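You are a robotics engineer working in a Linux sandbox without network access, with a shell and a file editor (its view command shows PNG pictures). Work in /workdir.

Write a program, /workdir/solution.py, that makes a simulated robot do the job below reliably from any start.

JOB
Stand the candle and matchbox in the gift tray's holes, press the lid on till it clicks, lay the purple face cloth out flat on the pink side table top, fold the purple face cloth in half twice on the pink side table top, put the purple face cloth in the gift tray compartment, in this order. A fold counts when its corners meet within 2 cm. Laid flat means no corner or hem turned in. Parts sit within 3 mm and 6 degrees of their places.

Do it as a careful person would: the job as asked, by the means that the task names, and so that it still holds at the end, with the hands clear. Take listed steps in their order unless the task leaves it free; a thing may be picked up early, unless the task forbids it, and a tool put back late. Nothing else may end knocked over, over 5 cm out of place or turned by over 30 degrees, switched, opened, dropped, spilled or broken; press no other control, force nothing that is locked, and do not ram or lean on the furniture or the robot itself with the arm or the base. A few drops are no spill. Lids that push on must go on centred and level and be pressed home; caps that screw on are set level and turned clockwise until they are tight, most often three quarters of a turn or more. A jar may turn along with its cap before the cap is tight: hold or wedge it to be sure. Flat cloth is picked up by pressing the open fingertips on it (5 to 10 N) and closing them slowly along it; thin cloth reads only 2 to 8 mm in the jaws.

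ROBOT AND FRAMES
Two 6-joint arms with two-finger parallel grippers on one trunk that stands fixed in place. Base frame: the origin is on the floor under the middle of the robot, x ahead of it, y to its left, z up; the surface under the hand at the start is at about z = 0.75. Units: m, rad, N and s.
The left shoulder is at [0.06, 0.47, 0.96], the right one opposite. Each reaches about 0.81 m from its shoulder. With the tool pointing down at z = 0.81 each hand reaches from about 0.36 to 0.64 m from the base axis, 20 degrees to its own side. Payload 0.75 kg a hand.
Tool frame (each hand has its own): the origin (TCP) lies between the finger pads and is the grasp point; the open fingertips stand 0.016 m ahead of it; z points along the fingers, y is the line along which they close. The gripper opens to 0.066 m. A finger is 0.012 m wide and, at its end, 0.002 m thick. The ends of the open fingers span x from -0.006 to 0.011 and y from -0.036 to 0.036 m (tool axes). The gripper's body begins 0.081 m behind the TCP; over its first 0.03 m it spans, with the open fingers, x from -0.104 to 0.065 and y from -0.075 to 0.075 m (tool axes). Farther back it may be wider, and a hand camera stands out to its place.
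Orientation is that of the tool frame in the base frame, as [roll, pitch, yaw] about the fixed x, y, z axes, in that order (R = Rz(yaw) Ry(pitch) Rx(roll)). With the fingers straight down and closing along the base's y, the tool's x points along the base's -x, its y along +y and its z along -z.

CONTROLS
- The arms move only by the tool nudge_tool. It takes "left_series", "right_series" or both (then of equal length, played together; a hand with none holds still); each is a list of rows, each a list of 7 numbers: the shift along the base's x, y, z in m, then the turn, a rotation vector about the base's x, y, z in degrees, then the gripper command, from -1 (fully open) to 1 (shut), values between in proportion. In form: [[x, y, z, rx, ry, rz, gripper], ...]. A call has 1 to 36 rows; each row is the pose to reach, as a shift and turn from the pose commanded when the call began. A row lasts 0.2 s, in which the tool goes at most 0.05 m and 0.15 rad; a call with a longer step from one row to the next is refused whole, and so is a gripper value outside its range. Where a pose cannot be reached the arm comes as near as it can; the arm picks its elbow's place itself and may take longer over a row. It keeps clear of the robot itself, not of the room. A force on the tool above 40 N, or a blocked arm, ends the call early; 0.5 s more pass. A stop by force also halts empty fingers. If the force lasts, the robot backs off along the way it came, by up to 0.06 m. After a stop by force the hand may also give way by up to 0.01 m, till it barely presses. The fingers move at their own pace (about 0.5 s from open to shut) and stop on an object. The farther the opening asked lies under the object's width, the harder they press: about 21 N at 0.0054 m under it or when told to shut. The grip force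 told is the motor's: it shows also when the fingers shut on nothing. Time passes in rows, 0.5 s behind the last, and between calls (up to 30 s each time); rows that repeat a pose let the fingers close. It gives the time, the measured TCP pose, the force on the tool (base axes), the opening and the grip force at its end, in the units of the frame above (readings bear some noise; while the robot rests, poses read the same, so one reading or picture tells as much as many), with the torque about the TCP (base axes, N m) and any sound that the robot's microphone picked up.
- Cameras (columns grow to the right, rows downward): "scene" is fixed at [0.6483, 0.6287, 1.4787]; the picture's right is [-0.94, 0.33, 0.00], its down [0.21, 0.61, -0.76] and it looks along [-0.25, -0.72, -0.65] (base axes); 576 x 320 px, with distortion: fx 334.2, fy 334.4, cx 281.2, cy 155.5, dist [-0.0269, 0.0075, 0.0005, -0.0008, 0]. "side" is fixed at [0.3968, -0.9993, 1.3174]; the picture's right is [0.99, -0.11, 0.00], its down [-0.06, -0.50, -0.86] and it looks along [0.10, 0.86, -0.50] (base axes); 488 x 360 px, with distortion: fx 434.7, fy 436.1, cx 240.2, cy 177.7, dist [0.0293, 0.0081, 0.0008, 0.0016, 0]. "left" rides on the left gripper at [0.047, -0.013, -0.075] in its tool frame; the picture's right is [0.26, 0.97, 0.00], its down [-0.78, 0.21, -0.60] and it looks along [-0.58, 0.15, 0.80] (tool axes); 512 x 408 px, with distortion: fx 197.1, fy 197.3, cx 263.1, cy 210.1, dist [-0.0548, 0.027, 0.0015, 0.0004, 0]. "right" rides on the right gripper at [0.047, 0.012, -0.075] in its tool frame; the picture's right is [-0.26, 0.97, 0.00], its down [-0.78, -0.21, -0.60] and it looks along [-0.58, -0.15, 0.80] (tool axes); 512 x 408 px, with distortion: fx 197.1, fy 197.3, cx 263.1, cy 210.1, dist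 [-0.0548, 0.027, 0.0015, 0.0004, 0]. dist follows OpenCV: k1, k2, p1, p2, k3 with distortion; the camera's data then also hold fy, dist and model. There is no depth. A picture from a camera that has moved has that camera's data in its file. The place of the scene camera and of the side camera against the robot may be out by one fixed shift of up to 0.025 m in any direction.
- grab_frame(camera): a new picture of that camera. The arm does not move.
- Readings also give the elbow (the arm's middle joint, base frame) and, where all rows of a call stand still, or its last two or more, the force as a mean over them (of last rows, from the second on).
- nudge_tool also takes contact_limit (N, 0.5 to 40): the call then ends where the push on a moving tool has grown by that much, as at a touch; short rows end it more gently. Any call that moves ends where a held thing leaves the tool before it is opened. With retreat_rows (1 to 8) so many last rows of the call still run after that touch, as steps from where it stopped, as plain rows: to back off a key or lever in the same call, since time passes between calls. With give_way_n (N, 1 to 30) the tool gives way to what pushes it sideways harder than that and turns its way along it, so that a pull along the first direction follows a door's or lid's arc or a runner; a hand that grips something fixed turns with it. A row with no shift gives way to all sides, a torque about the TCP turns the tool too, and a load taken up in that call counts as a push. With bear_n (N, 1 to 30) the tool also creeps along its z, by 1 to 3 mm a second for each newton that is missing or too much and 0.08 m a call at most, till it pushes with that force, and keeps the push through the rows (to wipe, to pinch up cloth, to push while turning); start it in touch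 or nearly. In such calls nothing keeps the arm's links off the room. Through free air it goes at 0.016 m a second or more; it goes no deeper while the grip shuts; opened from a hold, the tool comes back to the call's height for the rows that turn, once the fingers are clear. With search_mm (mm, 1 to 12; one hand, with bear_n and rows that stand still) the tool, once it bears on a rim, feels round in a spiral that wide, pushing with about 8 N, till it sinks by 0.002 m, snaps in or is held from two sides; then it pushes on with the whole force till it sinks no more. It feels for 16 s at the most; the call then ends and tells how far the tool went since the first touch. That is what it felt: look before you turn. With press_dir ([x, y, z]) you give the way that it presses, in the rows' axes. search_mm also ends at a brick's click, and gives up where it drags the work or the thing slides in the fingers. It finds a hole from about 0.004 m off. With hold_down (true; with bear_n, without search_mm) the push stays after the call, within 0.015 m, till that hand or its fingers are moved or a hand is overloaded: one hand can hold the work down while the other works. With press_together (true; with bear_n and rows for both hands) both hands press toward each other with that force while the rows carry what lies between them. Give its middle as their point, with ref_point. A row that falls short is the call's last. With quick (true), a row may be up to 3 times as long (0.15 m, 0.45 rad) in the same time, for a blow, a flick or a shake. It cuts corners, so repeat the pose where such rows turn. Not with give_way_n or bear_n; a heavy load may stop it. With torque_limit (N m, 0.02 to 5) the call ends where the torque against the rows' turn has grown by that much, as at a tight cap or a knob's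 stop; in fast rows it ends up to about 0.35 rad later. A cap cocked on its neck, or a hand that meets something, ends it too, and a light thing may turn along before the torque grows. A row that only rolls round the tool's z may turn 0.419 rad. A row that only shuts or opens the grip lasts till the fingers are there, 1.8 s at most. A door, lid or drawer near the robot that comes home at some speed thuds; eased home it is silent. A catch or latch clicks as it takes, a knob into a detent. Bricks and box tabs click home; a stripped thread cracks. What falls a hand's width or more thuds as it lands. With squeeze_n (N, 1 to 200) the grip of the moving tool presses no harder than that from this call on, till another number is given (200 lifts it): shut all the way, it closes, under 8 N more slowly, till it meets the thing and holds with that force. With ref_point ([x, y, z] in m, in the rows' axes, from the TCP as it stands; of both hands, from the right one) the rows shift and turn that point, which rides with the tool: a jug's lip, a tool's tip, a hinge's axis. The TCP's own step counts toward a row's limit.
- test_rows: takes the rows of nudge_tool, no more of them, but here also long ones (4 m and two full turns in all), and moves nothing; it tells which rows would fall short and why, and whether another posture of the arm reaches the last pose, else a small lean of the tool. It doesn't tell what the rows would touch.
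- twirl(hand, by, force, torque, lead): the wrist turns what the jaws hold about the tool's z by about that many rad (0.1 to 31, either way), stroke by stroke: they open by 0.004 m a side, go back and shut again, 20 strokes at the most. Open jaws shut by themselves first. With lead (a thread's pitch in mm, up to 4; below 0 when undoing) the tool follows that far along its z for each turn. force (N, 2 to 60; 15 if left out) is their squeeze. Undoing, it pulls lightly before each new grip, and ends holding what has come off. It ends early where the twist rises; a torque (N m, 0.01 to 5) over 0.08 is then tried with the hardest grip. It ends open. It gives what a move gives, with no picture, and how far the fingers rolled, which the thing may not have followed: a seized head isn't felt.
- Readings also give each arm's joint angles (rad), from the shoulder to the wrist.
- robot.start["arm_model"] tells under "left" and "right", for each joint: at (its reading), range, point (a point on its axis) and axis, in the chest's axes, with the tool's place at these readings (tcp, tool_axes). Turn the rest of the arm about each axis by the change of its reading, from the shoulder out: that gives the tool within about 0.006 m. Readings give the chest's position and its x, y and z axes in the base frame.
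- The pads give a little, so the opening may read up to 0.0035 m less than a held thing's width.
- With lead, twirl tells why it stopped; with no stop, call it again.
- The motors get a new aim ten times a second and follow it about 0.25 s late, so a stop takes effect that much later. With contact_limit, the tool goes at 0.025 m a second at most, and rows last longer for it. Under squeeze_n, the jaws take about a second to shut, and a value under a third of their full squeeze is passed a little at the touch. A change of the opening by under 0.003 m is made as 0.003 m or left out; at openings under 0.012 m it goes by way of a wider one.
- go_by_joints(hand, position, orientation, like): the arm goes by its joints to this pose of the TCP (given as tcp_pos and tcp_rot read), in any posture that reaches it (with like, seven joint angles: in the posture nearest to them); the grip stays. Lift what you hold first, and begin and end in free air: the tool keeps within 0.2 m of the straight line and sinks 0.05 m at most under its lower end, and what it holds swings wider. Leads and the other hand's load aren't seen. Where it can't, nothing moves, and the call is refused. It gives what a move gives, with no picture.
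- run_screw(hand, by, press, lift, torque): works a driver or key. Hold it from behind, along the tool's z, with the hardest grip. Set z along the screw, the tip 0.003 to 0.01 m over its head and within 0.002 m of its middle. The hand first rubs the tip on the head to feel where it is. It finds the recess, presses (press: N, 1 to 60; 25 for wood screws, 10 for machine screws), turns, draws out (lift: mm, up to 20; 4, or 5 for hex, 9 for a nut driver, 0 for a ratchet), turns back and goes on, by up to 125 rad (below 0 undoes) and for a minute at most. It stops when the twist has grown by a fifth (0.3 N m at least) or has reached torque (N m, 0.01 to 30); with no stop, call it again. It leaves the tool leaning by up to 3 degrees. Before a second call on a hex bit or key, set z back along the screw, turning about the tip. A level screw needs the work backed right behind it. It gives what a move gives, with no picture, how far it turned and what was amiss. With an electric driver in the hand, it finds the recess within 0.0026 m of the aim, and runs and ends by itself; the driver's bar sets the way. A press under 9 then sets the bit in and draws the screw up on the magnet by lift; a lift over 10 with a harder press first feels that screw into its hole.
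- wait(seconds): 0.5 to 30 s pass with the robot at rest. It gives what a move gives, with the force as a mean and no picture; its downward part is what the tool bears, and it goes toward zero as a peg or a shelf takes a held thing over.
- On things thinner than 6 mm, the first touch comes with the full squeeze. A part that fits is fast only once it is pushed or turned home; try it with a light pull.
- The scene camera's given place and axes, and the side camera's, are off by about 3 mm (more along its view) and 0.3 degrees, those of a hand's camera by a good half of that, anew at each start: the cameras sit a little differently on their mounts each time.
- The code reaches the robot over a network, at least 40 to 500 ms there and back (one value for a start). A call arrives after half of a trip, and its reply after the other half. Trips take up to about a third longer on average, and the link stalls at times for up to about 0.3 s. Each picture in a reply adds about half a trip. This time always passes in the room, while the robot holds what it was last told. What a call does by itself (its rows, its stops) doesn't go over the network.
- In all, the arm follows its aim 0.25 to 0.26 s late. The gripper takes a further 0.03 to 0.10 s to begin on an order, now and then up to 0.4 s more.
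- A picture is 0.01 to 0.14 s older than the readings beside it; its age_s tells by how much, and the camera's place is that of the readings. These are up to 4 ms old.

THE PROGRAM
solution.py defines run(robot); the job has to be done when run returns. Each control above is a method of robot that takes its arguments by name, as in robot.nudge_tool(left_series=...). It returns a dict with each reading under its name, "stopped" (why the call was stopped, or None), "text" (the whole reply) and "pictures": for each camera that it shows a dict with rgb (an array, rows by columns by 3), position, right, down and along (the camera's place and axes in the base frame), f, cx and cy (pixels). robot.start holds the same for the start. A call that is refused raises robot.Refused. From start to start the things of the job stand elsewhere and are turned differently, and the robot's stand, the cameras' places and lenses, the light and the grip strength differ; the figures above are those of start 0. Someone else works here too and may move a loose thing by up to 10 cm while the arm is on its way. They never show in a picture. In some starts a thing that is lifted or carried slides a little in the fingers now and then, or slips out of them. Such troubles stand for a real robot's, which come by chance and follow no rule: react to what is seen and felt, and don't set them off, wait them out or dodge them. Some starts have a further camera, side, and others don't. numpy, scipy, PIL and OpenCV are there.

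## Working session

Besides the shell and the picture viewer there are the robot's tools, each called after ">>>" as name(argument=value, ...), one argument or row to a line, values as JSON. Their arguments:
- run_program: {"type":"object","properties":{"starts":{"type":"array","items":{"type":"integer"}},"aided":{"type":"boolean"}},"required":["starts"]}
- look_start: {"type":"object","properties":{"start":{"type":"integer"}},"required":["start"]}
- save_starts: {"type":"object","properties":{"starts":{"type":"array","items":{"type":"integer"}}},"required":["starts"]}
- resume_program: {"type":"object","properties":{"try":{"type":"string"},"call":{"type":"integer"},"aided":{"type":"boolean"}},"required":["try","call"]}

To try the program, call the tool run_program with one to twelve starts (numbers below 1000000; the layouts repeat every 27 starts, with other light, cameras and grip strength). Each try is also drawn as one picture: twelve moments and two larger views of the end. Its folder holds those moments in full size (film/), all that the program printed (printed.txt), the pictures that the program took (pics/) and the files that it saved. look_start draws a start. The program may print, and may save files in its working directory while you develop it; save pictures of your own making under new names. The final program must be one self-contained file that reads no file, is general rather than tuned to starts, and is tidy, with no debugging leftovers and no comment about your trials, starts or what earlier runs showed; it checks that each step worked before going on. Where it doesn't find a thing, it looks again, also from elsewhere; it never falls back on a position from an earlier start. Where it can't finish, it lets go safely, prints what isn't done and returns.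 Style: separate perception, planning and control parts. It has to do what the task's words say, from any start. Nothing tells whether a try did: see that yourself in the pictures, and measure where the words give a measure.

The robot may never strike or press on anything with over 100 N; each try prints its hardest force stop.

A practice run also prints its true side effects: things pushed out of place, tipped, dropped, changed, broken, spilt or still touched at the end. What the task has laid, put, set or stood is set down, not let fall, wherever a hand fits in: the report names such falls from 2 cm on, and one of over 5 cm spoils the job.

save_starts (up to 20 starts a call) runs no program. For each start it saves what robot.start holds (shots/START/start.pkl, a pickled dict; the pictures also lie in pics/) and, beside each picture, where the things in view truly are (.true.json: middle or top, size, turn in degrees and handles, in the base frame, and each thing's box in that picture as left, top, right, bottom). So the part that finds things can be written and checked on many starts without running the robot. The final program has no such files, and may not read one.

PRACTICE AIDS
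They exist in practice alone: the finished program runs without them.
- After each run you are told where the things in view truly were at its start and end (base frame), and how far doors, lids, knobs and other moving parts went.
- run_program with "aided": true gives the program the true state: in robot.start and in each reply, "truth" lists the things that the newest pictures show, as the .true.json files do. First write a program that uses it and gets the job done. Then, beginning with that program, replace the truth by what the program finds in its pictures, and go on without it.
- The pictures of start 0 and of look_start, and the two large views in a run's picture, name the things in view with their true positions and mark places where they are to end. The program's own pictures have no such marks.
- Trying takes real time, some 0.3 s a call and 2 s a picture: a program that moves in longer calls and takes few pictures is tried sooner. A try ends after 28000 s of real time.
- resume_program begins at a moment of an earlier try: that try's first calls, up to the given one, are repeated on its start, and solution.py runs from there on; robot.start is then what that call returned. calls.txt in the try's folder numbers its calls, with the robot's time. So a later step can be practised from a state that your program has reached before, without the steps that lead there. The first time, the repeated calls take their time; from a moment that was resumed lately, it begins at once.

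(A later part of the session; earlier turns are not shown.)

```bash
cd /workdir; cat dev/src/20_view.py dev/src/22_parts.py
```

```text
# ======================================================================================
# Perception
# ======================================================================================

# Colours are held as log(red / green), log(blue / green) and log(brightness).
PINK = np.array([0.30, 0.05])
WOOD_EDGE = np.array([0.0, 1.0, 0.0])
WOOD_EDGE_BIAS = 0.45
TABLE_EDGE = np.array([-1.0, 0.0, 0.0])
FINGER_EDGE = np.array([0.0, 0.0, 0.5])
WAX_EDGE = np.array([0.3, -1.0, 0.0])


def camera_pose(picture):
    axes = np.transpose([picture["right"], picture["down"], picture["along"]])
    return frame(Rotation.from_matrix(axes).as_matrix(), picture["position"])


def grown(mask, radius):
    disc = cv2.getStructuringElement(cv2.MORPH_ELLIPSE, (2 * radius + 1,) * 2)
    return cv2.dilate(mask.astype(np.uint8), disc) > 0


def shrunk(mask, radius):
    return ~grown(~mask, radius)


def blobs(mask, least):
    """Connected regions of at least that many pixels, the largest first."""
    count, labels, stats, _ = cv2.connectedComponentsWithStats(mask.astype(np.uint8))
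    areas = stats[:, cv2.CC_STAT_AREA]
    return [labels == k for k in sorted(range(1, count), key=lambda k: -areas[k]) if areas[k] >= least]


def sample(image, uv, outside=None):
    mode = dict(mode="nearest") if outside is None else dict(mode="constant", cval=outside)
    return map_coordinates(image, [uv[..., 1], uv[..., 0]], order=1, output=np.float32, **mode)


class View:
    """A picture with its camera: projection, colour classes and edge search."""

    def __init__(self, picture):
        self.rgb = np.asarray(picture["rgb"])
        self.pose = camera_pose(picture)
        self.focal = np.array([picture["f"], picture.get("fy", picture["f"])])
        self.centre = np.array([picture["cx"], picture["cy"]])
        self.distortion = np.array(picture.get("dist", np.zeros(5)), float)
        self.hidden = self.covered = self.table = np.zeros(self.rgb.shape[:2], bool)
        red, green, blue = cv2.split(cv2.GaussianBlur(self.rgb.astype(np.float32), (0, 0), 0.7) + 6)
        self.colour = np.array([np.log(red / green), np.log(blue / green), np.log((red + green + blue) / 3)])
        tint, warmth = np.tensordot([[1, 1.3], [1, -1]], self.colour[:2] - PINK[:, None, None], 1)
        table = (np.abs(tint) < 0.15) & (np.abs(warmth) < 0.38) & (red > 90)
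        if table.mean() > 0.03:
            self.colour[:2] += (PINK - np.median(self.colour[:2, table], axis=1))[:, None, None]
            self.colour[2] -= np.median(self.colour[2, table])
        else:
            self.colour[2] -= np.log(160)
        redness, blueness, light = self.colour
        self.dark = light < -1.2
        self.pink = (np.hypot(redness - PINK[0], blueness - PINK[1]) < 0.115) & (light > -0.95)
        self.yellow = (blueness < -0.2) & (redness > 0) & (light > -1.5)
        self.gold = (blueness < -0.5) & (redness > 0)
        self.wax = (np.hypot(redness - 0.07, blueness - 0.13) < 0.085) & ~self.dark
        brown = (redness > 0.17) & (np.abs(blueness + 0.1) < 0.12) & (light < -0.6) & ~self.pink
        self.card = brown | (redness < -0.1)
        self.purple = (blueness - redness > 0.0) & (blueness > 0.2) & (redness > 0.04)

    def project(self, points):
        local = carry(invert(self.pose), points)
        x, y = np.moveaxis(local[..., :2] / np.maximum(local[..., 2:], 1e-3), -1, 0)
        k1, k2, p1, p2, k3 = self.distortion
        r2 = np.minimum(x * x + y * y, 3.5)
        radial = 1 + r2 * (k1 + r2 * (k2 + r2 * k3))
        bent = np.stack([x * radial + 2 * p1 * x * y + p2 * (r2 + 2 * x * x),
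                         y * radial + 2 * p2 * x * y + p1 * (r2 + 2 * y * y)], axis=-1)
        return np.clip(bent * self.focal + self.centre, -5000, 5000)

    def ground(self, uv, height=0.0):
        """Where the rays through these pixels meet a level plane over the table."""
        matrix = np.array([[self.focal[0], 0, self.centre[0]], [0, self.focal[1], self.centre[1]], [0, 0, 1]])
        flat = cv2.undistortPointsIter(np.asarray(uv, float).reshape(-1, 1, 2), matrix, self.distortion,
                                       None, None, (cv2.TERM_CRITERIA_COUNT, 20, 0))[:, 0]
        rays = np.c_[flat, np.ones(len(flat))] @ self.pose[:3, :3].T
        return self.pose[:3, 3] + rays * (TABLE_Z + height - self.pose[2, 3]) / np.minimum(rays[:, 2:], -1e-3)

    def sees(self, points):
        return sample(self.hidden, self.project(points), outside=1) < 0.5

    def region(self, outline):
        """Mask of the pixels inside a closed outline in space."""
        ends = np.roll(outline, -1, axis=0)
        dense = np.concatenate([np.linspace(a, b, 24, endpoint=False) for a, b in zip(outline, ends)])
        mask = np.zeros(self.hidden.shape, np.uint8)
        return cv2.fillPoly(mask, [np.round(self.project(dense)).astype(np.int32)], 1) > 0

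    def slopes(self, points, normals):
        """How far each point's image moves along its normal, per metre along x, y and z."""
        moved = self.project(points[:, None] + 1e-5 * np.eye(3)) - self.project(points)[:, None]
        return np.einsum("nkj,nj->nk", moved, normals) / 1e-5

    def normals(self, points, tangents, outwards):
        """Image normals of edges, pointing to the given side."""
        uv = self.project(points)
        along = unit(self.project(points + 1e-4 * tangents) - uv)
        normals = np.c_[along[:, 1], -along[:, 0]]
        return normals * np.sign(np.sum((self.project(points + 1e-4 * outwards) - uv) * normals, axis=1))[:, None]

    def find_edges(self, points, normals, radius, contrast=None):
        """The strongest colour step near each point, along its normal, and whether there is one.

        contrast is the way that the colour changes outwards; without it any change counts.
        """
        steps = np.arange(-radius - 2.5, radius + 2.6, 0.5)
        uv = self.project(points)
        lines = uv[:, None] + steps[None, :, None] * normals[:, None]
        across = np.c_[normals[:, 1], -normals[:, 0]][:, None]
        profiles = np.array([sum(sample(channel, lines + k * across) for k in (-1.2, 0, 1.2)) / 3
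                             for channel in self.colour])
        change = 2 * gaussian_filter1d(profiles, 1.6, axis=2, order=1, mode="nearest")
        if contrast is None:
            strength = np.sqrt(change[0] ** 2 + change[1] ** 2 + (0.3 * change[2]) ** 2)
        else:
            strength = np.einsum("knm,nk->nm", change, np.broadcast_to(contrast, (len(points), 3)))
        strength[sample(self.hidden, lines, outside=1) > 0] = 0
        rank = strength * np.exp(-0.5 * (steps / (1.5 * radius)) ** 2)
        best = 4 + np.argmax(rank[:, 4:-4], axis=1)
        before, peak, after = (strength[np.arange(len(best)), best + k] for k in (-1, 0, 1))
        found = (peak > 0.03) & (np.minimum(before, after) > 0) & (peak > 0.97 * np.maximum(before, after))
        offset = steps[best] + 0.5 * np.clip(0.5 * (before - after) / (before - 2 * peak + after - 1e-9), -1, 1)
        return uv + offset[:, None] * normals, found


def robust_weights(errors, scale):
    return 1 / (1 + (errors / scale) ** 2) ** 2


def finger_outlines(opening):
    return [FINGER_OUTLINE * [1, sign, 1] + [0, sign * opening / 2, 0] for sign in (1, -1)]


def finger_mask(view, mount, opening):
    """Pixels that the hand's own fingers may cover."""
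    pose, view.pose = view.pose, mount
    mask = np.zeros(view.hidden.shape, np.uint8)
    for outline in finger_outlines(opening):
        outer, inner, outer_back, inner_back = view.project(outline)
        far = [outer + 900 * unit(outer_back - outer), inner + 900 * unit(inner_back - inner)]
        cv2.fillPoly(mask, [np.round([inner, outer] + far).astype(np.int32)], 1)
    view.pose = pose
    below = np.arange(len(mask))[:, None] > outer[1] - 12
    return grown((mask > 0) | (view.dark & below & grown(mask, 40)), 3)


def fit_mount(picture, mount, opening):
    """The camera's pose in the tool frame, corrected by where it sees the fingers."""
    view = View(picture)
    points, tangents, outwards = [], [], []
    for outline in finger_outlines(opening):
        for a, b, count in ((0, 2, 12), (0, 1, 4), (1, 3, 12)):
            points += list(outline[a] + np.linspace(0.2, 0.75, count)[:, None] * (outline[b] - outline[a]))
            tangents += [outline[b] - outline[a]] * count
        outwards += list(points[len(outwards):] - outline.mean(axis=0))
    points, tangents, outwards = np.array(points), np.array(tangents), np.array(outwards)
    view.colour[2] = 2 * np.exp(view.colour[2])
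    shift = np.zeros(3)
    for radius in (14, 14, 7, 3, 2):
        view.pose = shifted(mount, shift)
        normals = view.normals(points, tangents, outwards)
        edges, found = view.find_edges(points, normals, radius, FINGER_EDGE)
        for _ in range(3):
            view.pose = shifted(mount, shift)
            errors = np.sum((view.project(points) - edges) * normals, axis=1)
            slopes = -view.slopes(points, normals)
            weighted = slopes.T * found * robust_weights(errors, radius / 1.5)
            prior = np.eye(3) / 0.002 ** 2
            shift = shift - np.linalg.solve(weighted @ slopes + prior, weighted @ errors + prior @ shift)
    return shifted(mount, shift)


def find_rectangle(views, inside, half, height, yaws):
    """Rough x, y and yaw of a rectangle from masks of its colour in several views."""
    cell = 0.008
    xs, ys = np.arange(-0.1, 1.3, cell), np.arange(-1.1, 1.1, cell)
    grid = at_height(np.stack(np.meshgrid(xs, ys, indexing="ij"), axis=-1), height)
    votes = np.zeros(grid.shape[:2], np.float32)
    for view, mask in zip(views, inside):
        known = ~view.hidden & ~view.dark
        votes += sample(np.where(mask, 1.0, -1.0) * known, view.project(grid), outside=0)
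    votes = np.clip(votes, -1, 1)
    reach = np.arange(-np.ceil(np.hypot(*half) / cell) - 4, np.ceil(np.hypot(*half) / cell) + 5) * cell
    offsets = np.stack(np.meshgrid(reach, reach, indexing="ij"), axis=-1)
    best = (-np.inf, None)
    for yaw in yaws:
        beyond = np.max(np.abs(offsets @ turn(UP * yaw)[:2, :2]) - half, axis=-1)
        kernel = np.where(beyond < 0, 1.0, np.where(beyond < 0.03, -1.0, 0.0)) * (beyond > -0.06)
        score = cv2.filter2D(votes, -1, kernel.astype(np.float32), borderType=cv2.BORDER_CONSTANT)
        i, j = np.unravel_index(np.argmax(score), score.shape)
        best = max(best, (score[i, j] / np.abs(kernel).sum(), (xs[i], ys[j], yaw)), key=lambda b: b[0])
    return np.array(best[1]) if best[0] > 0.25 else None


class World:
    """Kalman filter over both arms' joint errors and the places of the table and the tray.

    An arm's error is a fixed offset per joint, a sag that grows with each joint's load, and
    some play that is forgotten as the joints move.
    """

    ARM = {"left": np.arange(0, 15), "right": np.arange(15, 30)}
    TABLE, TRAY = np.arange(30, 33), np.arange(33, 36)
    OFFSET_SD = np.array([0.015, 0.015, 0.015, 0.05, 0.04, 0.06])
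    SAG_SD = np.array([0.008, 0.008, 0.006])
    PLAY_SD = np.array([0.0022, 0.0025, 0.003, 0.004, 0.004, 0.004])

    def __init__(self, start):
        chest = frame(np.transpose(start["chest axes"]), start["chest position"])
        self.linkage = {side: Linkage(start["arm_model"][side], chest) for side in SIDES}
        self.state, self.covariance = np.zeros(36), np.eye(36)
        self.angles, self.reading, self.opening, self.told_mount, self.mount = {}, {}, {}, {}, {}
        for side in SIDES:
            index = self.ARM[side]
            self.covariance[index, index] = np.r_[self.OFFSET_SD, self.SAG_SD, self.PLAY_SD] ** 2
        self.take_readings(start)
        for side in SIDES:
            self._assume_small_tip_error(side)
            picture = start["pictures"][side]
            self.told_mount[side] = invert(self.reading[side]) @ camera_pose(picture)
            self.mount[side] = fit_mount(picture, self.told_mount[side], self.opening[side])

    def _assume_small_tip_error(self, side):
        effect = np.zeros((3, 36))
        effect[:, self.ARM[side]] = self._corrected(side, self.angles[side], self.reading[side])[1][:3]
        spread = effect @ self.covariance @ effect.T + 0.006 ** 2 * np.eye(3)
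        self.covariance -= self.covariance @ effect.T @ np.linalg.solve(spread, effect @ self.covariance)

    def _corrected(self, side, angles, reading):
        """True tool pose for a reading, and how it depends on the arm's part of the state."""
        linkage = self.linkage[side]
        told, jacobian, joints = linkage.forward(angles)
        wrist_load = np.clip(jacobian[2, 4] / 0.03, -1, 1)
        sag = np.zeros((6, 3))
        sag[[1, 2, 4], [0, 1, 2]] = jacobian[2, 1] / 0.4, jacobian[2, 2] / 0.3, wrist_load
        basis = np.c_[np.eye(6), sag, np.eye(6)]
        true = linkage.forward(angles + basis @ self.state[self.ARM[side]])[0]
        return true @ invert(told) @ reading, jacobian @ basis

    def take_readings(self, reply):
        for side in SIDES:
            angles = np.array(reply[side + "_joint angles"])[self.linkage[side].real]
            moved = np.abs(angles - self.angles.get(side, angles))
            kept = np.exp(-moved / 0.25) * np.where(moved > 0.0015, 0.85, 0.99)
            play = self.ARM[side][9:]
            self.state[play] *= kept
            self.covariance[play] *= kept[:, None]
            self.covariance[:, play] *= kept
            self.covariance[play, play] += (1 - kept ** 2) * self.PLAY_SD ** 2
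            self.angles[side] = angles
            rotation = Rotation.from_euler("xyz", reply[side + "_tcp_rot"]).as_matrix()
            self.reading[side] = frame(rotation, reply[side + "_tcp_pos"])
            self.opening[side] = reply[side + "_width"]

    def tool(self, side):
        return self._corrected(side, self.angles[side], self.reading[side])[0]

    def tip(self, side):
        return carry(self.tool(side), FINGERTIP)

    def felt_height(self, side, height, doubt=0.002):
        """Correct an arm by the height over the table at which its fingers bear on something."""
        tool, effect = self._corrected(side, self.angles[side], self.reading[side])
        lowest = min(carry(tool, FINGER_END), key=lambda point: point[2])
        slope = np.zeros(36)
        slope[self.ARM[side]] = np.r_[UP, np.cross(lowest - tool[:3, 3], UP)] @ effect
        error, spread = lowest[2] - TABLE_Z - height, slope @ self.covariance @ slope + doubt ** 2
        if abs(error) < 0.012:
            gain = self.covariance @ slope / spread
            self.state -= gain * error
            self.covariance -= spread * np.outer(gain, gain)
        return error

    def reading_for(self, side, pose, angles):
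        """What the arm will read when it truly is at a pose, and its joint angles there."""
        angles = self.linkage[side].inverse(pose, angles)
        return invert(self._corrected(side, angles, pose)[0] @ invert(pose)) @ pose, angles

    @property
< truncated lines 288-309 >
... wall and the robot's platform."""
        (x, y, z), (u, v, _) = (carry(invert(pose), points).T for pose in (self.table, self.tray))
        over_tray = (np.abs(u) < TRAY_HALF[0] + 0.008) & (np.abs(v) < TRAY_HALF[1] + 0.008)
        over_tray &= np.maximum(np.abs(u), np.abs(v - COMPARTMENT[1])) > COMPARTMENT_HALF - 0.008
        tops = [over_tray * np.where(v < ROUND_HOLE[1] + 0.04, 0.07, TRAY_HEIGHT + 0.006),
                (points[:, 0] < PLATFORM[0]) * PLATFORM[1]]
        tops += [(x > from_x) * (y > from_y) * top for from_x, from_y, top in CLUTTER]
        return np.all(np.maximum(z, 0) >= np.max(tops, axis=0))

    def tray_mask(self, view, margin=0.0):
        base = rectangle(TRAY_HALF + margin)
        foot, top = (carry(self.tray, np.c_[base, np.full(4, z)]) for z in (0, TRAY_HEIGHT))
        walls = [np.array([foot[k - 1], foot[k], top[k], top[k - 1]]) for k in range(4)]
        return np.any([view.region(face) for face in [top] + walls], axis=0)

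    def guess(self, index, place):
        self.state[index] = place
        self.covariance[index], self.covariance[:, index] = 0, 0
        self.covariance[index, index] = np.array([0.025, 0.025, 0.05]) ** 2

    def find_table(self, views):
        place = find_rectangle(views, [v.pink | v.yellow | v.purple for v in views], TABLE_HALF, 0.0,
                               np.radians([-6, -3, 0, 3, 6]))
        if place is not None:
            self.guess(self.TABLE, place)
        return place is not None

    def find_tray(self, views):
        over = [v.yellow & v.region(self.table_outline(-0.03)) for v in views]
        place = find_rectangle(views, over, TRAY_HALF, TRAY_HEIGHT / 2, np.radians(np.arange(-90, 90, 5)))
        if place is not None:
            self.guess(self.TRAY, place)
        return place is not None

    def orient_tray(self, view):
        """Turn the tray's frame so that its slot lies where the picture shows one."""
        along = np.linspace(-0.018, 0.018, 7)
        line = np.c_[np.full(7, SLOT[0]), SLOT[1] + along, np.full(7, TRAY_HEIGHT)]
        darkness = []
        for flip in ([1, 1, 1], [-1, -1, 1]):
            inside, beside = (carry(self.tray, (line + [dx, 0, 0]) * flip) for dx in (0, 0.025))
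            seen = view.sees(inside).all() and view.sees(beside).all()
            light = [sample(view.colour[2], view.project(points)).mean() for points in (beside, inside)]
            darkness.append(light[0] - light[1] if seen else 0.0)
        if max(darkness) > 0.2 and darkness[1] > darkness[0]:
            self.state[self.TRAY[2]] = wrap(self.state[self.TRAY[2]] + np.pi)
        return max(darkness) > 0.2

    def _edges(self, camera):
        """Points on the outlines of the tray and of the table near it, as a camera sees them.

        Each comes with its tangent and outward direction and the number of its edge, the tray's from 4 on.
        """
        rows = []
        for first, pose, half, spacing in ((0, self.table, TABLE_HALF, 0.01), (4, self.tray, TRAY_HALF, 0.005)):
            eye, corners = carry(invert(pose), camera[:3, 3]), rectangle(half)
            for k, (a, b) in enumerate(zip(corners, np.roll(corners, -1, axis=0))):
                along = unit(b - a)
                out = np.array([along[1], -along[0]])
                outside = (eye[:2] - a) @ out / eye[2]
                if first and 0.02 < outside < 0.25:
                    continue
                distances = np.arange(0.01, np.linalg.norm(b - a) - 0.008, spacing)[:, None]
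                points = carry(pose, np.r_[a, TRAY_HEIGHT * (first and outside < 0.1)] + distances * np.r_[along, 0])
                rows += [np.r_[point, pose[:3, :2] @ along, pose[:3, :2] @ out, first + k] for point in points]
        rows = np.array(rows)
        rows = rows[np.abs(carry(invert(self.table), rows[:, :3] - self.tray[:3, 3] + self.table[:3, 3])[:, 1]) < 0.6]
        return rows[:, :3], rows[:, 3:6], rows[:, 6:9], rows[:, 9].astype(int)

    def hand_view(self, side, picture):
        """A hand's picture as a view, placed by what is known so far."""
        view = View(picture)
        self.reading[side] = view.pose @ invert(self.told_mount[side])
        view.side, view.angles, view.reading = side, self.angles[side], self.reading[side]
        view.hidden = finger_mask(view, self.mount[side], self.opening[side])
        view.pose = self.tool(side) @ self.mount[side]
        view.table = view.region(self.table_outline(0.012))
        return view

    def _match_edges(self, view, radius):
        """Pair the outlines with a view's edges. Returns a function that gives their normal equations."""
        edges = self._edges(view.pose)
        free = view.sees(edges[0]) & (sample(view.covered | grown(view.purple, 3), view.project(edges[0])) < 0.5)
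        points, tangents, outwards, edge = (values[free] for values in edges)
        on_tray, normals = edge >= 4, view.normals(points, tangents, outwards)
        pixels, found = view.find_edges(points, normals, radius, np.where(on_tray[:, None], WOOD_EDGE, TABLE_EDGE))
        inside, outside = (sample(view.pink, pixels + step * normals) > 0.5 for step in (-2.5, 2.5))
        found &= np.where(on_tray, sample(view.yellow, pixels - 2.5 * normals) > 0.5, inside & ~outside)
        pixels += WOOD_EDGE_BIAS * on_tray[:, None] * normals
        variance = 0.4 ** 2 + np.bincount(edge, found, 8)[edge] * np.where(on_tray, 0.08, 0.25) ** 2 + (radius / 8) ** 2
        local = np.where(on_tray[:, None], carry(invert(self.tray), points), carry(invert(self.table), points))

        def equations():
            tool, effect = self._corrected(view.side, view.angles, view.reading)
            view.pose = tool @ self.mount[view.side]
            now = np.where(on_tray[:, None], carry(self.tray, local), carry(self.table, local))
            errors, slopes = np.sum((view.project(now) - pixels) * normals, axis=1), view.slopes(now, normals)
            jacobian = np.zeros((len(now), 36))
            jacobian[:, self.ARM[view.side]] = -np.c_[slopes, np.cross(now - tool[:3, 3], slopes)] @ effect
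            for chosen, index in ((on_tray, self.TRAY), (~on_tray, self.TABLE)):
                spin = np.cross(now - at_height(self.state[index[:2]]), slopes)[:, 2]
                jacobian[:, index] = np.c_[slopes[:, :2], spin] * chosen[:, None]
            good = found & (np.abs(errors) < 1.3)
            view.tray_match, view.table_match = (good[chosen].mean() if chosen.sum() > 25 else 1.0
                                                 for chosen in (on_tray, ~on_tray))
            weighted = jacobian.T * found * robust_weights(errors, 0.6 * radius) / variance
            return np.c_[weighted @ jacobian, weighted @ errors]

        return equations

    def _without_play(self, system, side):
        """A view's normal equations when the play in its joints is a matter of that view alone."""
        play = self.ARM[side][9:]
        system = system - system[:, play] @ np.linalg.solve(system[np.ix_(play, play)] + np.diag(self.PLAY_SD ** -2), system[play])
        system[play], system[:, play] = 0, 0
        return system

    def register(self, views, radii=(9, 5, 3, 2)):
        """Correct the state, and so the views' poses, by the edges in views from the hands.

        Each view's tray_match then tells what share of the tray's visible outline is where expected.
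        """
        prior_state, prior = self.state.copy(), np.linalg.inv(self.covariance)
        for radius in radii:
            for view in views:
                view.pose = self._corrected(view.side, view.angles, view.reading)[0] @ self.mount[view.side]
            matches = [self._match_edges(view, radius) for view in views]
            for _ in range(3):
                systems = [match() for match in matches]
                if len(views) > 1:
                    systems = [self._without_play(system, view.side) for system, view in zip(systems, views)]
                system = np.c_[prior, prior @ (self.state - prior_state)] + sum(systems)
                self.state -= np.linalg.solve(system[:, :-1], system[:, -1])
        self.covariance = np.linalg.inv(system[:, :-1])
        self.covariance[self.TRAY, self.TRAY] += np.array([2e-4, 2e-4, 1e-3]) ** 2

    def calibrate(self, views):
        """A first fit to several views at once, from far off. Tells whether they agree with it."""
        self.register(views, (32, 32, 24, 16, 12, 8, 5, 4))
        return min(view.tray_match for view in views) > 0.3

class Solid:
    """A convex part about its middle: its shape, the ways that it can rest and its colours."""

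    name, size, corners, contrast, is_round = "", None, None, None, True

    def colours(self, view, plain):
        """Masks of the colour that gives the part away, and of all that it may show."""
        raise NotImplementedError

    def hull(self, view, pose):
        """The corners that make up the silhouette, in their order."""
        corners = carry(pose, self.corners)
        return corners[cv2.convexHull(view.project(corners).astype(np.float32), returnPoints=False)[:, 0]]

    def silhouette(self, view, pose):
        return view.region(self.hull(view, pose))

    def edges(self, view, pose):
        """Points, tangents and outward directions of edges, and which of them lie inside the silhouette."""
        hull = self.hull(view, pose)
        runs = np.roll(hull, -1, axis=0) - hull
        counts = np.maximum(1, np.linalg.norm(runs, axis=1) // 0.002).astype(int)
        shares = np.concatenate([(np.arange(count) + 0.5) / count for count in counts])[:, None]
        hull, runs = np.repeat(hull, counts, axis=0), np.repeat(runs, counts, axis=0)
        points = hull + shares * runs
        return points, unit(runs), unit(points - pose[:3, 3]), np.zeros(len(points), bool)

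    def lowest(self, pose):
        return carry(pose, self.corners)[:, 2].min()

    def resting(self, xy, rotation, height=0.0):
        """The pose in which the part, so turned, rests at a height over the table."""
        return frame(rotation, at_height(xy, height - self.lowest(frame(rotation))))


def circle(radius, z):
    return np.c_[radius * heading(np.linspace(0, 2 * np.pi, 72, endpoint=False)).T, np.full(72, z)]


class Candle(Solid):
    name, size, contrast = "candle", np.array([0.056, 0.056, 0.052]), (0.5, 1.0, 0.0)
    corners = np.r_[circle(0.0276, -0.026), circle(0.028, 0.0127), circle(0.0261, 0.026)]
    bore, wax_top = 0.0248, 0.0178

    def colours(self, view, plain):
        return view.wax, ~plain & ~view.card

    def edges(self, view, pose):
        """The silhouette, and the border of the wax as seen through the tin's mouth."""
        eye, levels = carry(invert(pose), view.pose[:3, 3]), (self.wax_top, self.size[2] / 2)
        rings = []
        for z, other in (levels, levels[::-1]):
            ring = circle(self.bore, z)
            through = eye + (ring - eye) * (other - eye[2]) / (z - eye[2])
            rings.append(ring[(np.hypot(*through[:, :2].T) < self.bore) & (eye[2] > levels[1])])
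        ring = np.concatenate(rings)
        outwards = unit(ring * [1, 1, 0]) @ pose[:3, :3].T
        wax = carry(pose, ring), np.cross(pose[:3, 2], outwards), outwards, np.ones(len(ring), bool)
        return [np.concatenate(pair) for pair in zip(super().edges(view, pose), wax)]


class Lid(Solid):
    name, size, contrast = "lid", np.array([0.058, 0.058, 0.016]), (0.0, 1.0, 0.0)
    corners = np.r_[circle(0.0284, -0.008), circle(0.0288, 0.0073)]

    def colours(self, view, plain):
        return view.gold, view.yellow & ~plain


class Matchbox(Solid):
    name, size, contrast = "matchbox", np.array([0.053, 0.015, 0.037]), (0.5, 0.5, 0.4)
    corners = np.r_[np.c_[rectangle([1, 1]), [-1] * 4], np.c_[rectangle([1, 1]), [1] * 4]] * size / 2
    is_round = False

    def colours(self, view, plain):
        return view.card, ~plain & ~view.gold & ~view.wax


CANDLE, MATCHBOX, LID = Candle(), Matchbox(), Lid()


class Sighting:
    """Evidence for one part in one view."""

    def __init__(self, view, solid, tray):
        self.view, self.solid = view, solid
        plain = view.pink | view.purple | (view.yellow & ~view.gold & tray)
        self.marks, own = solid.colours(view, plain)
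        self.votes = np.float32(np.where(own, 1, -1) * ~view.hidden)

    def slide(self, pose, reach):
        """Shift a pose, level, to where its silhouette best covers the part's colours. Also gives a score."""
        view = self.view
        outline = view.project(self.solid.hull(view, pose))
        middle = view.project(pose[:3, 3])
        scale = view.focal[0] / np.linalg.norm(pose[:3, 3] - view.pose[:3, 3])
        band, reach = int(0.003 * scale) + 2, int(reach * scale) + 1
        low = np.floor(outline.min(axis=0)) - band
        size = np.minimum(outline.max(axis=0) - low, 500).astype(int) + band + 2
        inside = cv2.fillConvexPoly(np.zeros(size[::-1], np.uint8), np.int32(16 * (outline - low)), 1, shift=4) > 0
        kernel = np.float32(np.where(inside, 1, -1) * grown(inside, band))
        patch = cv2.warpAffine(self.votes, np.c_[np.eye(2), reach - low], tuple(map(int, size + 2 * reach)))
        _, score, _, best = cv2.minMaxLoc(cv2.matchTemplate(patch, kernel, cv2.TM_CCORR))
        place = view.ground(middle + best - reach, pose[2, 3] - TABLE_Z)[0]
        return frame(pose[:3, :3], place), score / np.abs(kernel).sum()

    def refine(self, pose, spread, radii=(5, 3, 2)):
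        """Move the part's edges onto those of the picture; spread says how far its twist may go.

        Returns the pose and the share of its visible edges that lie on one.
        """
        view, start, prior = self.view, pose, np.diag(1 / np.square(spread))
        for radius in radii:
            edges = self.solid.edges(view, pose)
            points, tangents, outwards, inner = (values[view.sees(edges[0])] for values in edges)
            if len(points) < 12:
                return pose, 0.0
            normals = view.normals(points, tangents, outwards)
            pixels, found = view.find_edges(points, normals, radius, np.where(inner[:, None], WAX_EDGE, self.solid.contrast))
            found &= np.where(inner, sample(view.wax, pixels - 2 * normals) > 0.5, sample(self.votes, pixels + 2.5 * normals) < 0)
            local = carry(invert(pose), points)
            for _ in range(3):
                points = carry(pose, local)
                errors = np.sum((view.project(points) - pixels) * normals, axis=1)
                slopes = view.slopes(points, normals)
                jacobian = np.c_[slopes, np.cross(points - pose[:3, 3], slopes)]
                weighted = jacobian.T * found * robust_weights(errors, 0.7 * radius) / 1.5 ** 2
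                pull = weighted @ errors + prior @ twist_between(start, pose)
                pose = twisted(pose, -np.linalg.solve(weighted @ jacobian + prior, pull))
        self.errors = errors[found]
        return pose, np.mean(found & (np.abs(errors) < 1.2))
```

```bash
cd /workdir; sed -n 284,314p dev/src/20_view.py; cat dev/src/24_cloth.py dev/src/30_control.py
```

```text
        angles = self.linkage[side].inverse(pose, angles)
        return invert(self._corrected(side, angles, pose)[0] @ invert(pose)) @ pose, angles

    @property
    def table(self):
        return on_table(*self.state[self.TABLE])

    @property
    def tray(self):
        return on_table(*self.state[self.TRAY])

    def in_tray(self, xy, height=0.0):
        return carry(self.tray, np.r_[xy, height])

    def table_outline(self, inset=0.0, height=0.0):
        return carry(self.table, np.c_[rectangle(TABLE_HALF - inset), np.full(4, height)])

    def floor(self, point):
        """The height over the table of what a cloth would lie on at a point."""
        local = carry(invert(self.tray), at_height(point))[:2]
        if np.all(np.abs(local - COMPARTMENT) < COMPARTMENT_HALF):
            return TRAY_FLOOR
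        return TRAY_HEIGHT * np.all(np.abs(local) < TRAY_HALF)

    def is_free(self, points):
        """Whether points keep clear of the packed tray, the ornaments, the wall and the robot's platform."""
        (x, y, z), (u, v, _) = (carry(invert(pose), points).T for pose in (self.table, self.tray))
        over_tray = (np.abs(u) < TRAY_HALF[0] + 0.008) & (np.abs(v) < TRAY_HALF[1] + 0.008)
        over_tray &= np.maximum(np.abs(u), np.abs(v - COMPARTMENT[1])) > COMPARTMENT_HALF - 0.008
        tops = [over_tray * np.where(v < ROUND_HOLE[1] + 0.04, 0.07, TRAY_HEIGHT + 0.006),
                (points[:, 0] < PLATFORM[0]) * PLATFORM[1]]
@dataclass
class Corner:
    """A corner of the cloth's outline, with the straight runs that leave it."""

    point: np.ndarray
    runs: np.ndarray
    doubt: float

    @property
    def inward(self):
        return unit(unit(self.runs).sum(axis=0))


def layer_heights(layers):
    """The heights between which the edges of a stack of cloth lie."""
    return np.unique([CLOTH_THICKNESS, 0.006 * layers - 0.002])


class Outline:
    """The cloth as seen from above, put together from views."""

    CELL, REACH = 0.001, 0.33

    def __init__(self, views, near, heights=(CLOTH_THICKNESS,)):
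        self.origin = np.asarray(near)[:2] - self.REACH
        span = np.arange(0, 2 * self.REACH, self.CELL)
        grid = self.origin + np.stack(np.meshgrid(span, span), axis=-1)
        cover, self.light = np.full((2,) + grid.shape[:2], 2.0)
        for view, height in product(views, heights):
            uv = view.project(at_height(grid, height))
            seen = sample(view.hidden | shrunk(view.dark & ~view.purple & view.table, 2), uv, outside=1) == 0
            cover = np.where(seen, np.minimum(cover, sample(view.purple, uv)), cover)
            self.light = np.where(seen, sample(view.colour[2], uv), self.light)
        found = blobs(grown(shrunk((cover > 0.5) & (cover < 2), 1), 1), 400)
        self.area, self.corners, self.whole = 0.0, [], False
        self.points, self.cut = np.zeros((0, 2)), np.zeros(0, bool)
        if not found:
            return
        contour = max(cv2.findContours(np.uint8(found[0]), cv2.RETR_EXTERNAL, cv2.CHAIN_APPROX_NONE)[0], key=len)
        self.area = cv2.contourArea(contour) * self.CELL ** 2
        ring = np.r_[contour[:, 0], contour[:1, 0]].astype(float)
        way = np.r_[0, np.cumsum(np.linalg.norm(np.diff(ring, axis=0), axis=1))]
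        ring = np.transpose([np.interp(np.arange(0, way[-1]), way, values) for values in ring.T])
        self.cut = sample(grown(cover == 2, 4), ring, outside=1) > 0
        self.whole = self.cut.mean() < 0.02
        self.points = self.origin + self.CELL * gaussian_filter1d(ring, 1.0, axis=0, mode="wrap")
        self.middle = self.origin + self.CELL * np.argwhere(found[0]).mean(axis=0)[::-1]
        self.corners = sorted(self._find_corners(), key=lambda corner: corner.doubt)

    def corner_near(self, point, within):
        near = [corner for corner in self.corners if np.linalg.norm(corner.point - point) < within]
        return min(near, key=lambda corner: np.linalg.norm(corner.point - point), default=None)

    def edge_points(self, spacing=30):
        """Evenly spaced points of the outline, as blunt corners."""
        for index in range(0, len(self.points), spacing):
            along = self.points[(index + 15) % len(self.points)] - self.points[index - 15]
            inward = -left_of(along)
            if not self.cut[index] and np.linalg.norm(along) > 0.025:
                yield Corner(self.points[index], 0.01 * (inward + np.outer([1, -1], unit(along))), None)

    def edge_shift(self, ends, way):
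        """How far along a way the outline's edge now lies from the line between two points."""
        along = (self.points - ends[0]) @ (ends[1] - ends[0]) / np.sum((ends[1] - ends[0]) ** 2)
        across = (self.points - ends[0] - np.outer(along, ends[1] - ends[0])) @ way
        close = (np.abs(along - 0.5) < 0.42) & (np.abs(across) < 0.03) & ~self.cut
        return np.median(across[close]) if close.sum() > 20 else 0.0

    def box(self):
        """Corners of the rectangle that the outline's straight parts lie on, counter-clockwise."""
        corners = cv2.boxPoints(cv2.minAreaRect(np.float32(self.points))).astype(float)
        corners = corners[np.argsort(np.arctan2(*(corners - corners.mean(axis=0)).T[::-1]))]
        for _ in range(2):
            lines = []
            for a, b in zip(corners, np.roll(corners, -1, axis=0)):
                along, across = (self.points - a) @ (b - a) / np.sum((b - a) ** 2), (self.points - a) @ left_of(b - a)
                close = (np.abs(along - 0.5) < 0.42) & (across < 0.03)
                slope, offset = np.polyfit(along[close], across[close], 1) if close.sum() > 20 else (0, 0)
                lines.append((a + offset * left_of(b - a), b - a + slope * left_of(b - a)))
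            corners = np.array([crossing(*lines[k - 1], *lines[k]) for k in range(4)])
        return corners

    def misfit(self, corners):
        """The greatest distance between the outline and a polygon, either way."""
        polygon = np.concatenate([np.linspace(a, b, 100) for a, b in zip(corners, np.roll(corners, -1, axis=0))])
        distances = np.linalg.norm(polygon[:, None] - self.points[::2], axis=2)
        return max(distances.min(axis=0).max(), distances.min(axis=1).max())

    def _find_corners(self):
        ahead, behind = (unit(np.roll(self.points, step, axis=0) - self.points) for step in (-16, 16))
        convex = ahead[:, 0] * behind[:, 1] < ahead[:, 1] * behind[:, 0]
        sharpness = np.where(convex, np.sum(ahead * behind, axis=1), -1)
        peaks = (sharpness > -0.65) & (sharpness == maximum_filter1d(sharpness, 25, mode="wrap"))
        for index in np.flatnonzero(peaks):
            points, cut = np.roll(self.points, -index, axis=0), np.roll(self.cut, -index)
            if not cut[np.arange(-15, 15)].any():
                yield self._corner(points, cut)

    def _corner(self, points, cut):
        """The corner at the first point of an outline, and how much it differs from a cloth's own."""
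        lines, bends = [], []
        for side in (points, points[::-1]):
            middle = side[6:34].mean(axis=0)
            _, spread, axes = np.linalg.svd(side[6:34] - middle)
            lines.append((middle, axes[0] * np.sign(axes[0] @ (middle - points[0]))))
            bends.append(spread[1] / np.sqrt(28))
        (first, along), (second, other) = lines
        point = crossing(first, along, second, other)
        blunt = np.linalg.norm(points - point, axis=1).min()
        point = point if blunt < 0.006 else points[0]
        runs = []
        for side, (middle, direction) in zip((points, points[::-1]), lines):
            offsets = side[6:300] - point
            astray = np.abs(offsets @ left_of(direction)) > 0.003 + 0.12 * (offsets @ direction)
            runs.append(direction * max(0.01, offsets[np.argmax(np.r_[astray[1:], True])] @ direction))
        inside = point + np.mgrid[0.006:0.04:0.002, 0.006:0.04:0.002].reshape(2, -1).T @ [along, other]
        shading = np.std(sample(self.light, (inside - self.origin) / self.CELL))
        skew = abs(np.arcsin(along @ other))
        doubt = skew / 0.2 + blunt / 0.003 + sum(bends) / 0.001 + shading / 0.08
        corner = Corner(point, np.array(runs), doubt)
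        corner.features = [np.arcsin(along @ other), blunt, *bends, shading, *np.linalg.norm(runs, axis=1)]
        return corner
# ======================================================================================
# Control
# ======================================================================================

def in_steps(tracks, shift, angle):
    """Lists of poses, filled in alike so that no step is longer than a shift or an angle."""
    filled = [track[:1] for track in tracks]
    for legs in zip(*(zip(track, track[1:]) for track in tracks)):
        twists = np.array([twist_between(*leg) for leg in legs])
        count = int((np.linalg.norm(twists.reshape(-1, 2, 3), axis=2) / [shift, angle]).max()) + 1
        for poses, (start, _), twist in zip(filled, legs, twists):
            poses += [twisted(start, twist * (k + 1) / count) for k in range(count)]
    return filled


class Hands:
    """Moves the arms to corrected poses, takes pictures and keeps the world up to date."""

    LONGEST = 0.59
    FRICTION = np.array([3.5, 13, 9.5, 3.5, 5, 6.5]) / 1000

    def __init__(self, robot, world):
        self.robot, self.world, self.reply = robot, world, robot.start
        self.gap = {side: FULL_OPENING for side in SIDES}
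        self.lag = {side: np.zeros(6) for side in SIDES}

    def posture(self, side, tip, rotation=None, spare=np.zeros(3)):
        """A pose with the fingertips at tip, leaning away from a rotation no more than the arm's reach needs.

        From there the hand can go on by the shift spare.
        """
        azimuth = self.world.linkage[side].azimuth(tip)
        rotation = upright(azimuth) if rotation is None else rotation
        for lean in np.arange(0, 0.91, 0.02):
            pose = tip_pose(tip, leaning(rotation, lean, azimuth))
            if self.reaches(side, pose) and self.reaches(side, shifted(pose, spare)):
                break
        return pose

    def reaches(self, side, pose):
        return self.world.linkage[side].stretch(pose) < self.LONGEST

    def _nudge(self, series, **options):
        self.reply = self.robot.nudge_tool(**{side + "_series": rows for side, rows in series.items()}, **options)
        self.world.take_readings(self.reply)
        if self.reply["stopped"] or "bear_n" in options:
            self.lag.update({side: np.zeros(6) for side in series})
        return self.reply

    def _row(self, side, twist=np.zeros(6)):
        grip = np.clip(1 - 2 * self.gap[side] / FULL_OPENING, -1, 1)
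        return [float(value) for value in np.r_[twist[:3], np.degrees(twist[3:]), grip]]

    def _aims(self, side, poses):
        """What to command for each pose: its reading, led by the lag that friction gives each joint."""
        linkage, lag = self.world.linkage[side], self.lag[side]
        angles = last = linkage.inverse(poses[0], self.world.angles[side])
        aims = []
        for pose in poses:
            reading, angles = self.world.reading_for(side, pose, angles)
            moved = np.abs(angles - last) > 0.001
            lag, last = np.where(moved, np.sign(angles - last) * self.FRICTION, lag), np.where(moved, angles, last)
            aims.append(twisted(reading, linkage.forward(angles)[1] @ lag))
        self.lag[side] = lag
        return aims

    def follow(self, paths, pace=0.035, **options):
        """Take the hands together through their lists of poses. Tells whether nothing stopped them."""
        sides = list(paths)
        tracks = in_steps([[self.world.tool(side)] + list(paths[side]) for side in sides], pace, 0.12)
        aims = in_steps([self._aims(side, track[:23]) for side, track in zip(sides, tracks)], 0.049, 0.147)
        series = {side: [self._row(side, twist_between(track[0], pose)) for pose in track[1:37]]
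                  for side, track in zip(sides, aims)}
        if self._nudge(series, **options)["stopped"]:
            return False
        return len(tracks[0]) <= 23 or self.follow({side: track[23:] for side, track in zip(sides, tracks)}, pace, **options)

    def miss(self, side, pose):
        """How far the hand is from a pose, with a turn counted as the shift it makes 4 cm away."""
        twist = twist_between(self.world.tool(side), pose)
        return np.hypot(np.linalg.norm(twist[:3]), 0.04 * np.linalg.norm(twist[3:]))

    def settle(self, goals, within=0.0015, tries=3):
        """Move to poses, and correct for what the soft joints fall short."""
        for _ in range(tries):
            paths = {side: [pose] for side, pose in goals.items() if self.miss(side, pose) > within}
            if not paths or not self.follow(paths, 0.02):
                break

    def route(self, side, goal, height):
        """Poses that lead up to a height over the table, across, and down to a goal."""
        linkage, now = self.world.linkage[side], self.world.tool(side)
        ends = [shifted(pose, UP * max(0, TABLE_Z + height - carry(pose, FINGERTIP)[2])) for pose in (now, goal)]
        tips = [carry(pose, FINGERTIP) for pose in ends]
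        rolls = [wrap(yaw_of(pose) - linkage.azimuth(tip)) for pose, tip in zip(ends, tips)]
        middle = np.mean(tips, axis=0)
        halfway = frame(turn(UP * (np.mean(rolls) - rolls[0] + linkage.azimuth(middle) - linkage.azimuth(tips[0])))
                        @ now[:3, :3], np.mean(ends, axis=0)[:3, 3])
        way = ends[:1] + [halfway] * int(abs(rolls[1] - rolls[0]) > 2) + ends[1:]
        return [self.within_reach(side, pose) for pose in way] + [goal]

    def within_reach(self, side, pose):
        linkage = self.world.linkage[side]
        excess = max(0, linkage.stretch(pose) - self.LONGEST - 0.005)
        return shifted(pose, -1.1 * excess * np.r_[heading(linkage.azimuth(pose[:3, 3])), 0])

    def travel(self, goals, height=0.11, pace=0.04):
        routes = {side: self.route(side, goal, height) for side, goal in goals.items()}
        longest = max(map(len, routes.values()))
        return self.follow({side: way[:1] * (longest - len(way)) + way for side, way in routes.items()}, pace)

    def shift(self, sides, shift, pace=0.02):
        return self.follow({side: [self.within_reach(side, shifted(self.world.tool(side), shift))] for side in sides}, pace)

    def grip(self, sides, gap, rows=1, drift=None, **options):
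        """Bring the jaws to a gap, in as many equal steps as rows, while each hand drifts by a shift."""
        series, start = {side: [] for side in sides}, dict(self.gap)
        for share in np.linspace(0, 1, rows + 1)[1:]:
            for side in sides:
                self.gap[side] = start[side] + share * (gap - start[side])
                series[side].append(self._row(side, share * np.r_[drift[side] if drift else np.zeros(3), 0, 0, 0]))
        return self._nudge(series, **options)

    def press(self, sides, force, seconds=1.0, **options):
        """Creep straight down and bear on what is there."""
        series = {side: [self._row(side)] * int(np.ceil(seconds / 0.2)) for side in sides}
        return self._nudge(series, bear_n=force, press_dir=[0, 0, -1], **options)

    def touch(self, poses, force):
        """Come down gently to poses just over a surface, and bear on it."""
        self.follow({side: [shifted(pose, UP * rise) for rise in (0.025, 0.012, 0)] for side, pose in poses.items()}, 0.012)
        self.press(list(poses), force, 0.8)

    def slide_jaws(self, still, gap, force):
        """Shut or open the jaws while they bear down, so that the finger that lies a given way stays put."""
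        drift = {side: np.r_[way * 0.6 * (self.gap[side] - gap), 0] for side, way in still.items()}
        self.grip(list(still), gap, 4, drift, bear_n=force, press_dir=[0, 0, -1])
        self.grip(list(still), gap)

    def drag(self, side, twist, force):
        """Shift and turn a hand while it bears down."""
        count = int(np.linalg.norm(twist * [1, 1, 1, 0.2, 0.2, 0.2]) / 0.012) + 2
        rows = [self._row(side, share * twist) for share in np.linspace(0, 1, count)[1:]]
        self._nudge({side: rows}, bear_n=force, press_dir=[0, 0, -1])

    def holds(self, side):
        return self.world.opening[side] > self.gap[side] + 0.0012

    def viewpoint(self, side, target, distance, yaw=None):
        """A hand pose whose camera has a point in the clear part of its picture."""
        mount = self.world.mount[side]
        spot = carry(mount, distance * unit(np.array([0.0, -0.55, 1.0])))
        yaw = self.world.linkage[side].azimuth(target) if yaw is None else yaw
        for lean in np.arange(0, 1.0, 0.04):
            rotation = hand_pose(target, yaw, lean)[:3, :3]
            pose = frame(rotation, target - rotation @ spot)
            if self.reaches(side, pose):
                break
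        return pose

    def picture(self, camera):
        return self.robot.grab_frame(camera=camera)["pictures"][camera]

    def look(self, side):
        """Take a picture with a hand's camera and calibrate the arm by it."""
        view = self.world.hand_view(side, self.picture(side))
        self.world.register([view])
        return view

    def look_at(self, side, target, distance, yaw=None):
        self.travel({side: self.viewpoint(side, target, distance, yaw)})
        return self.look(side)
```

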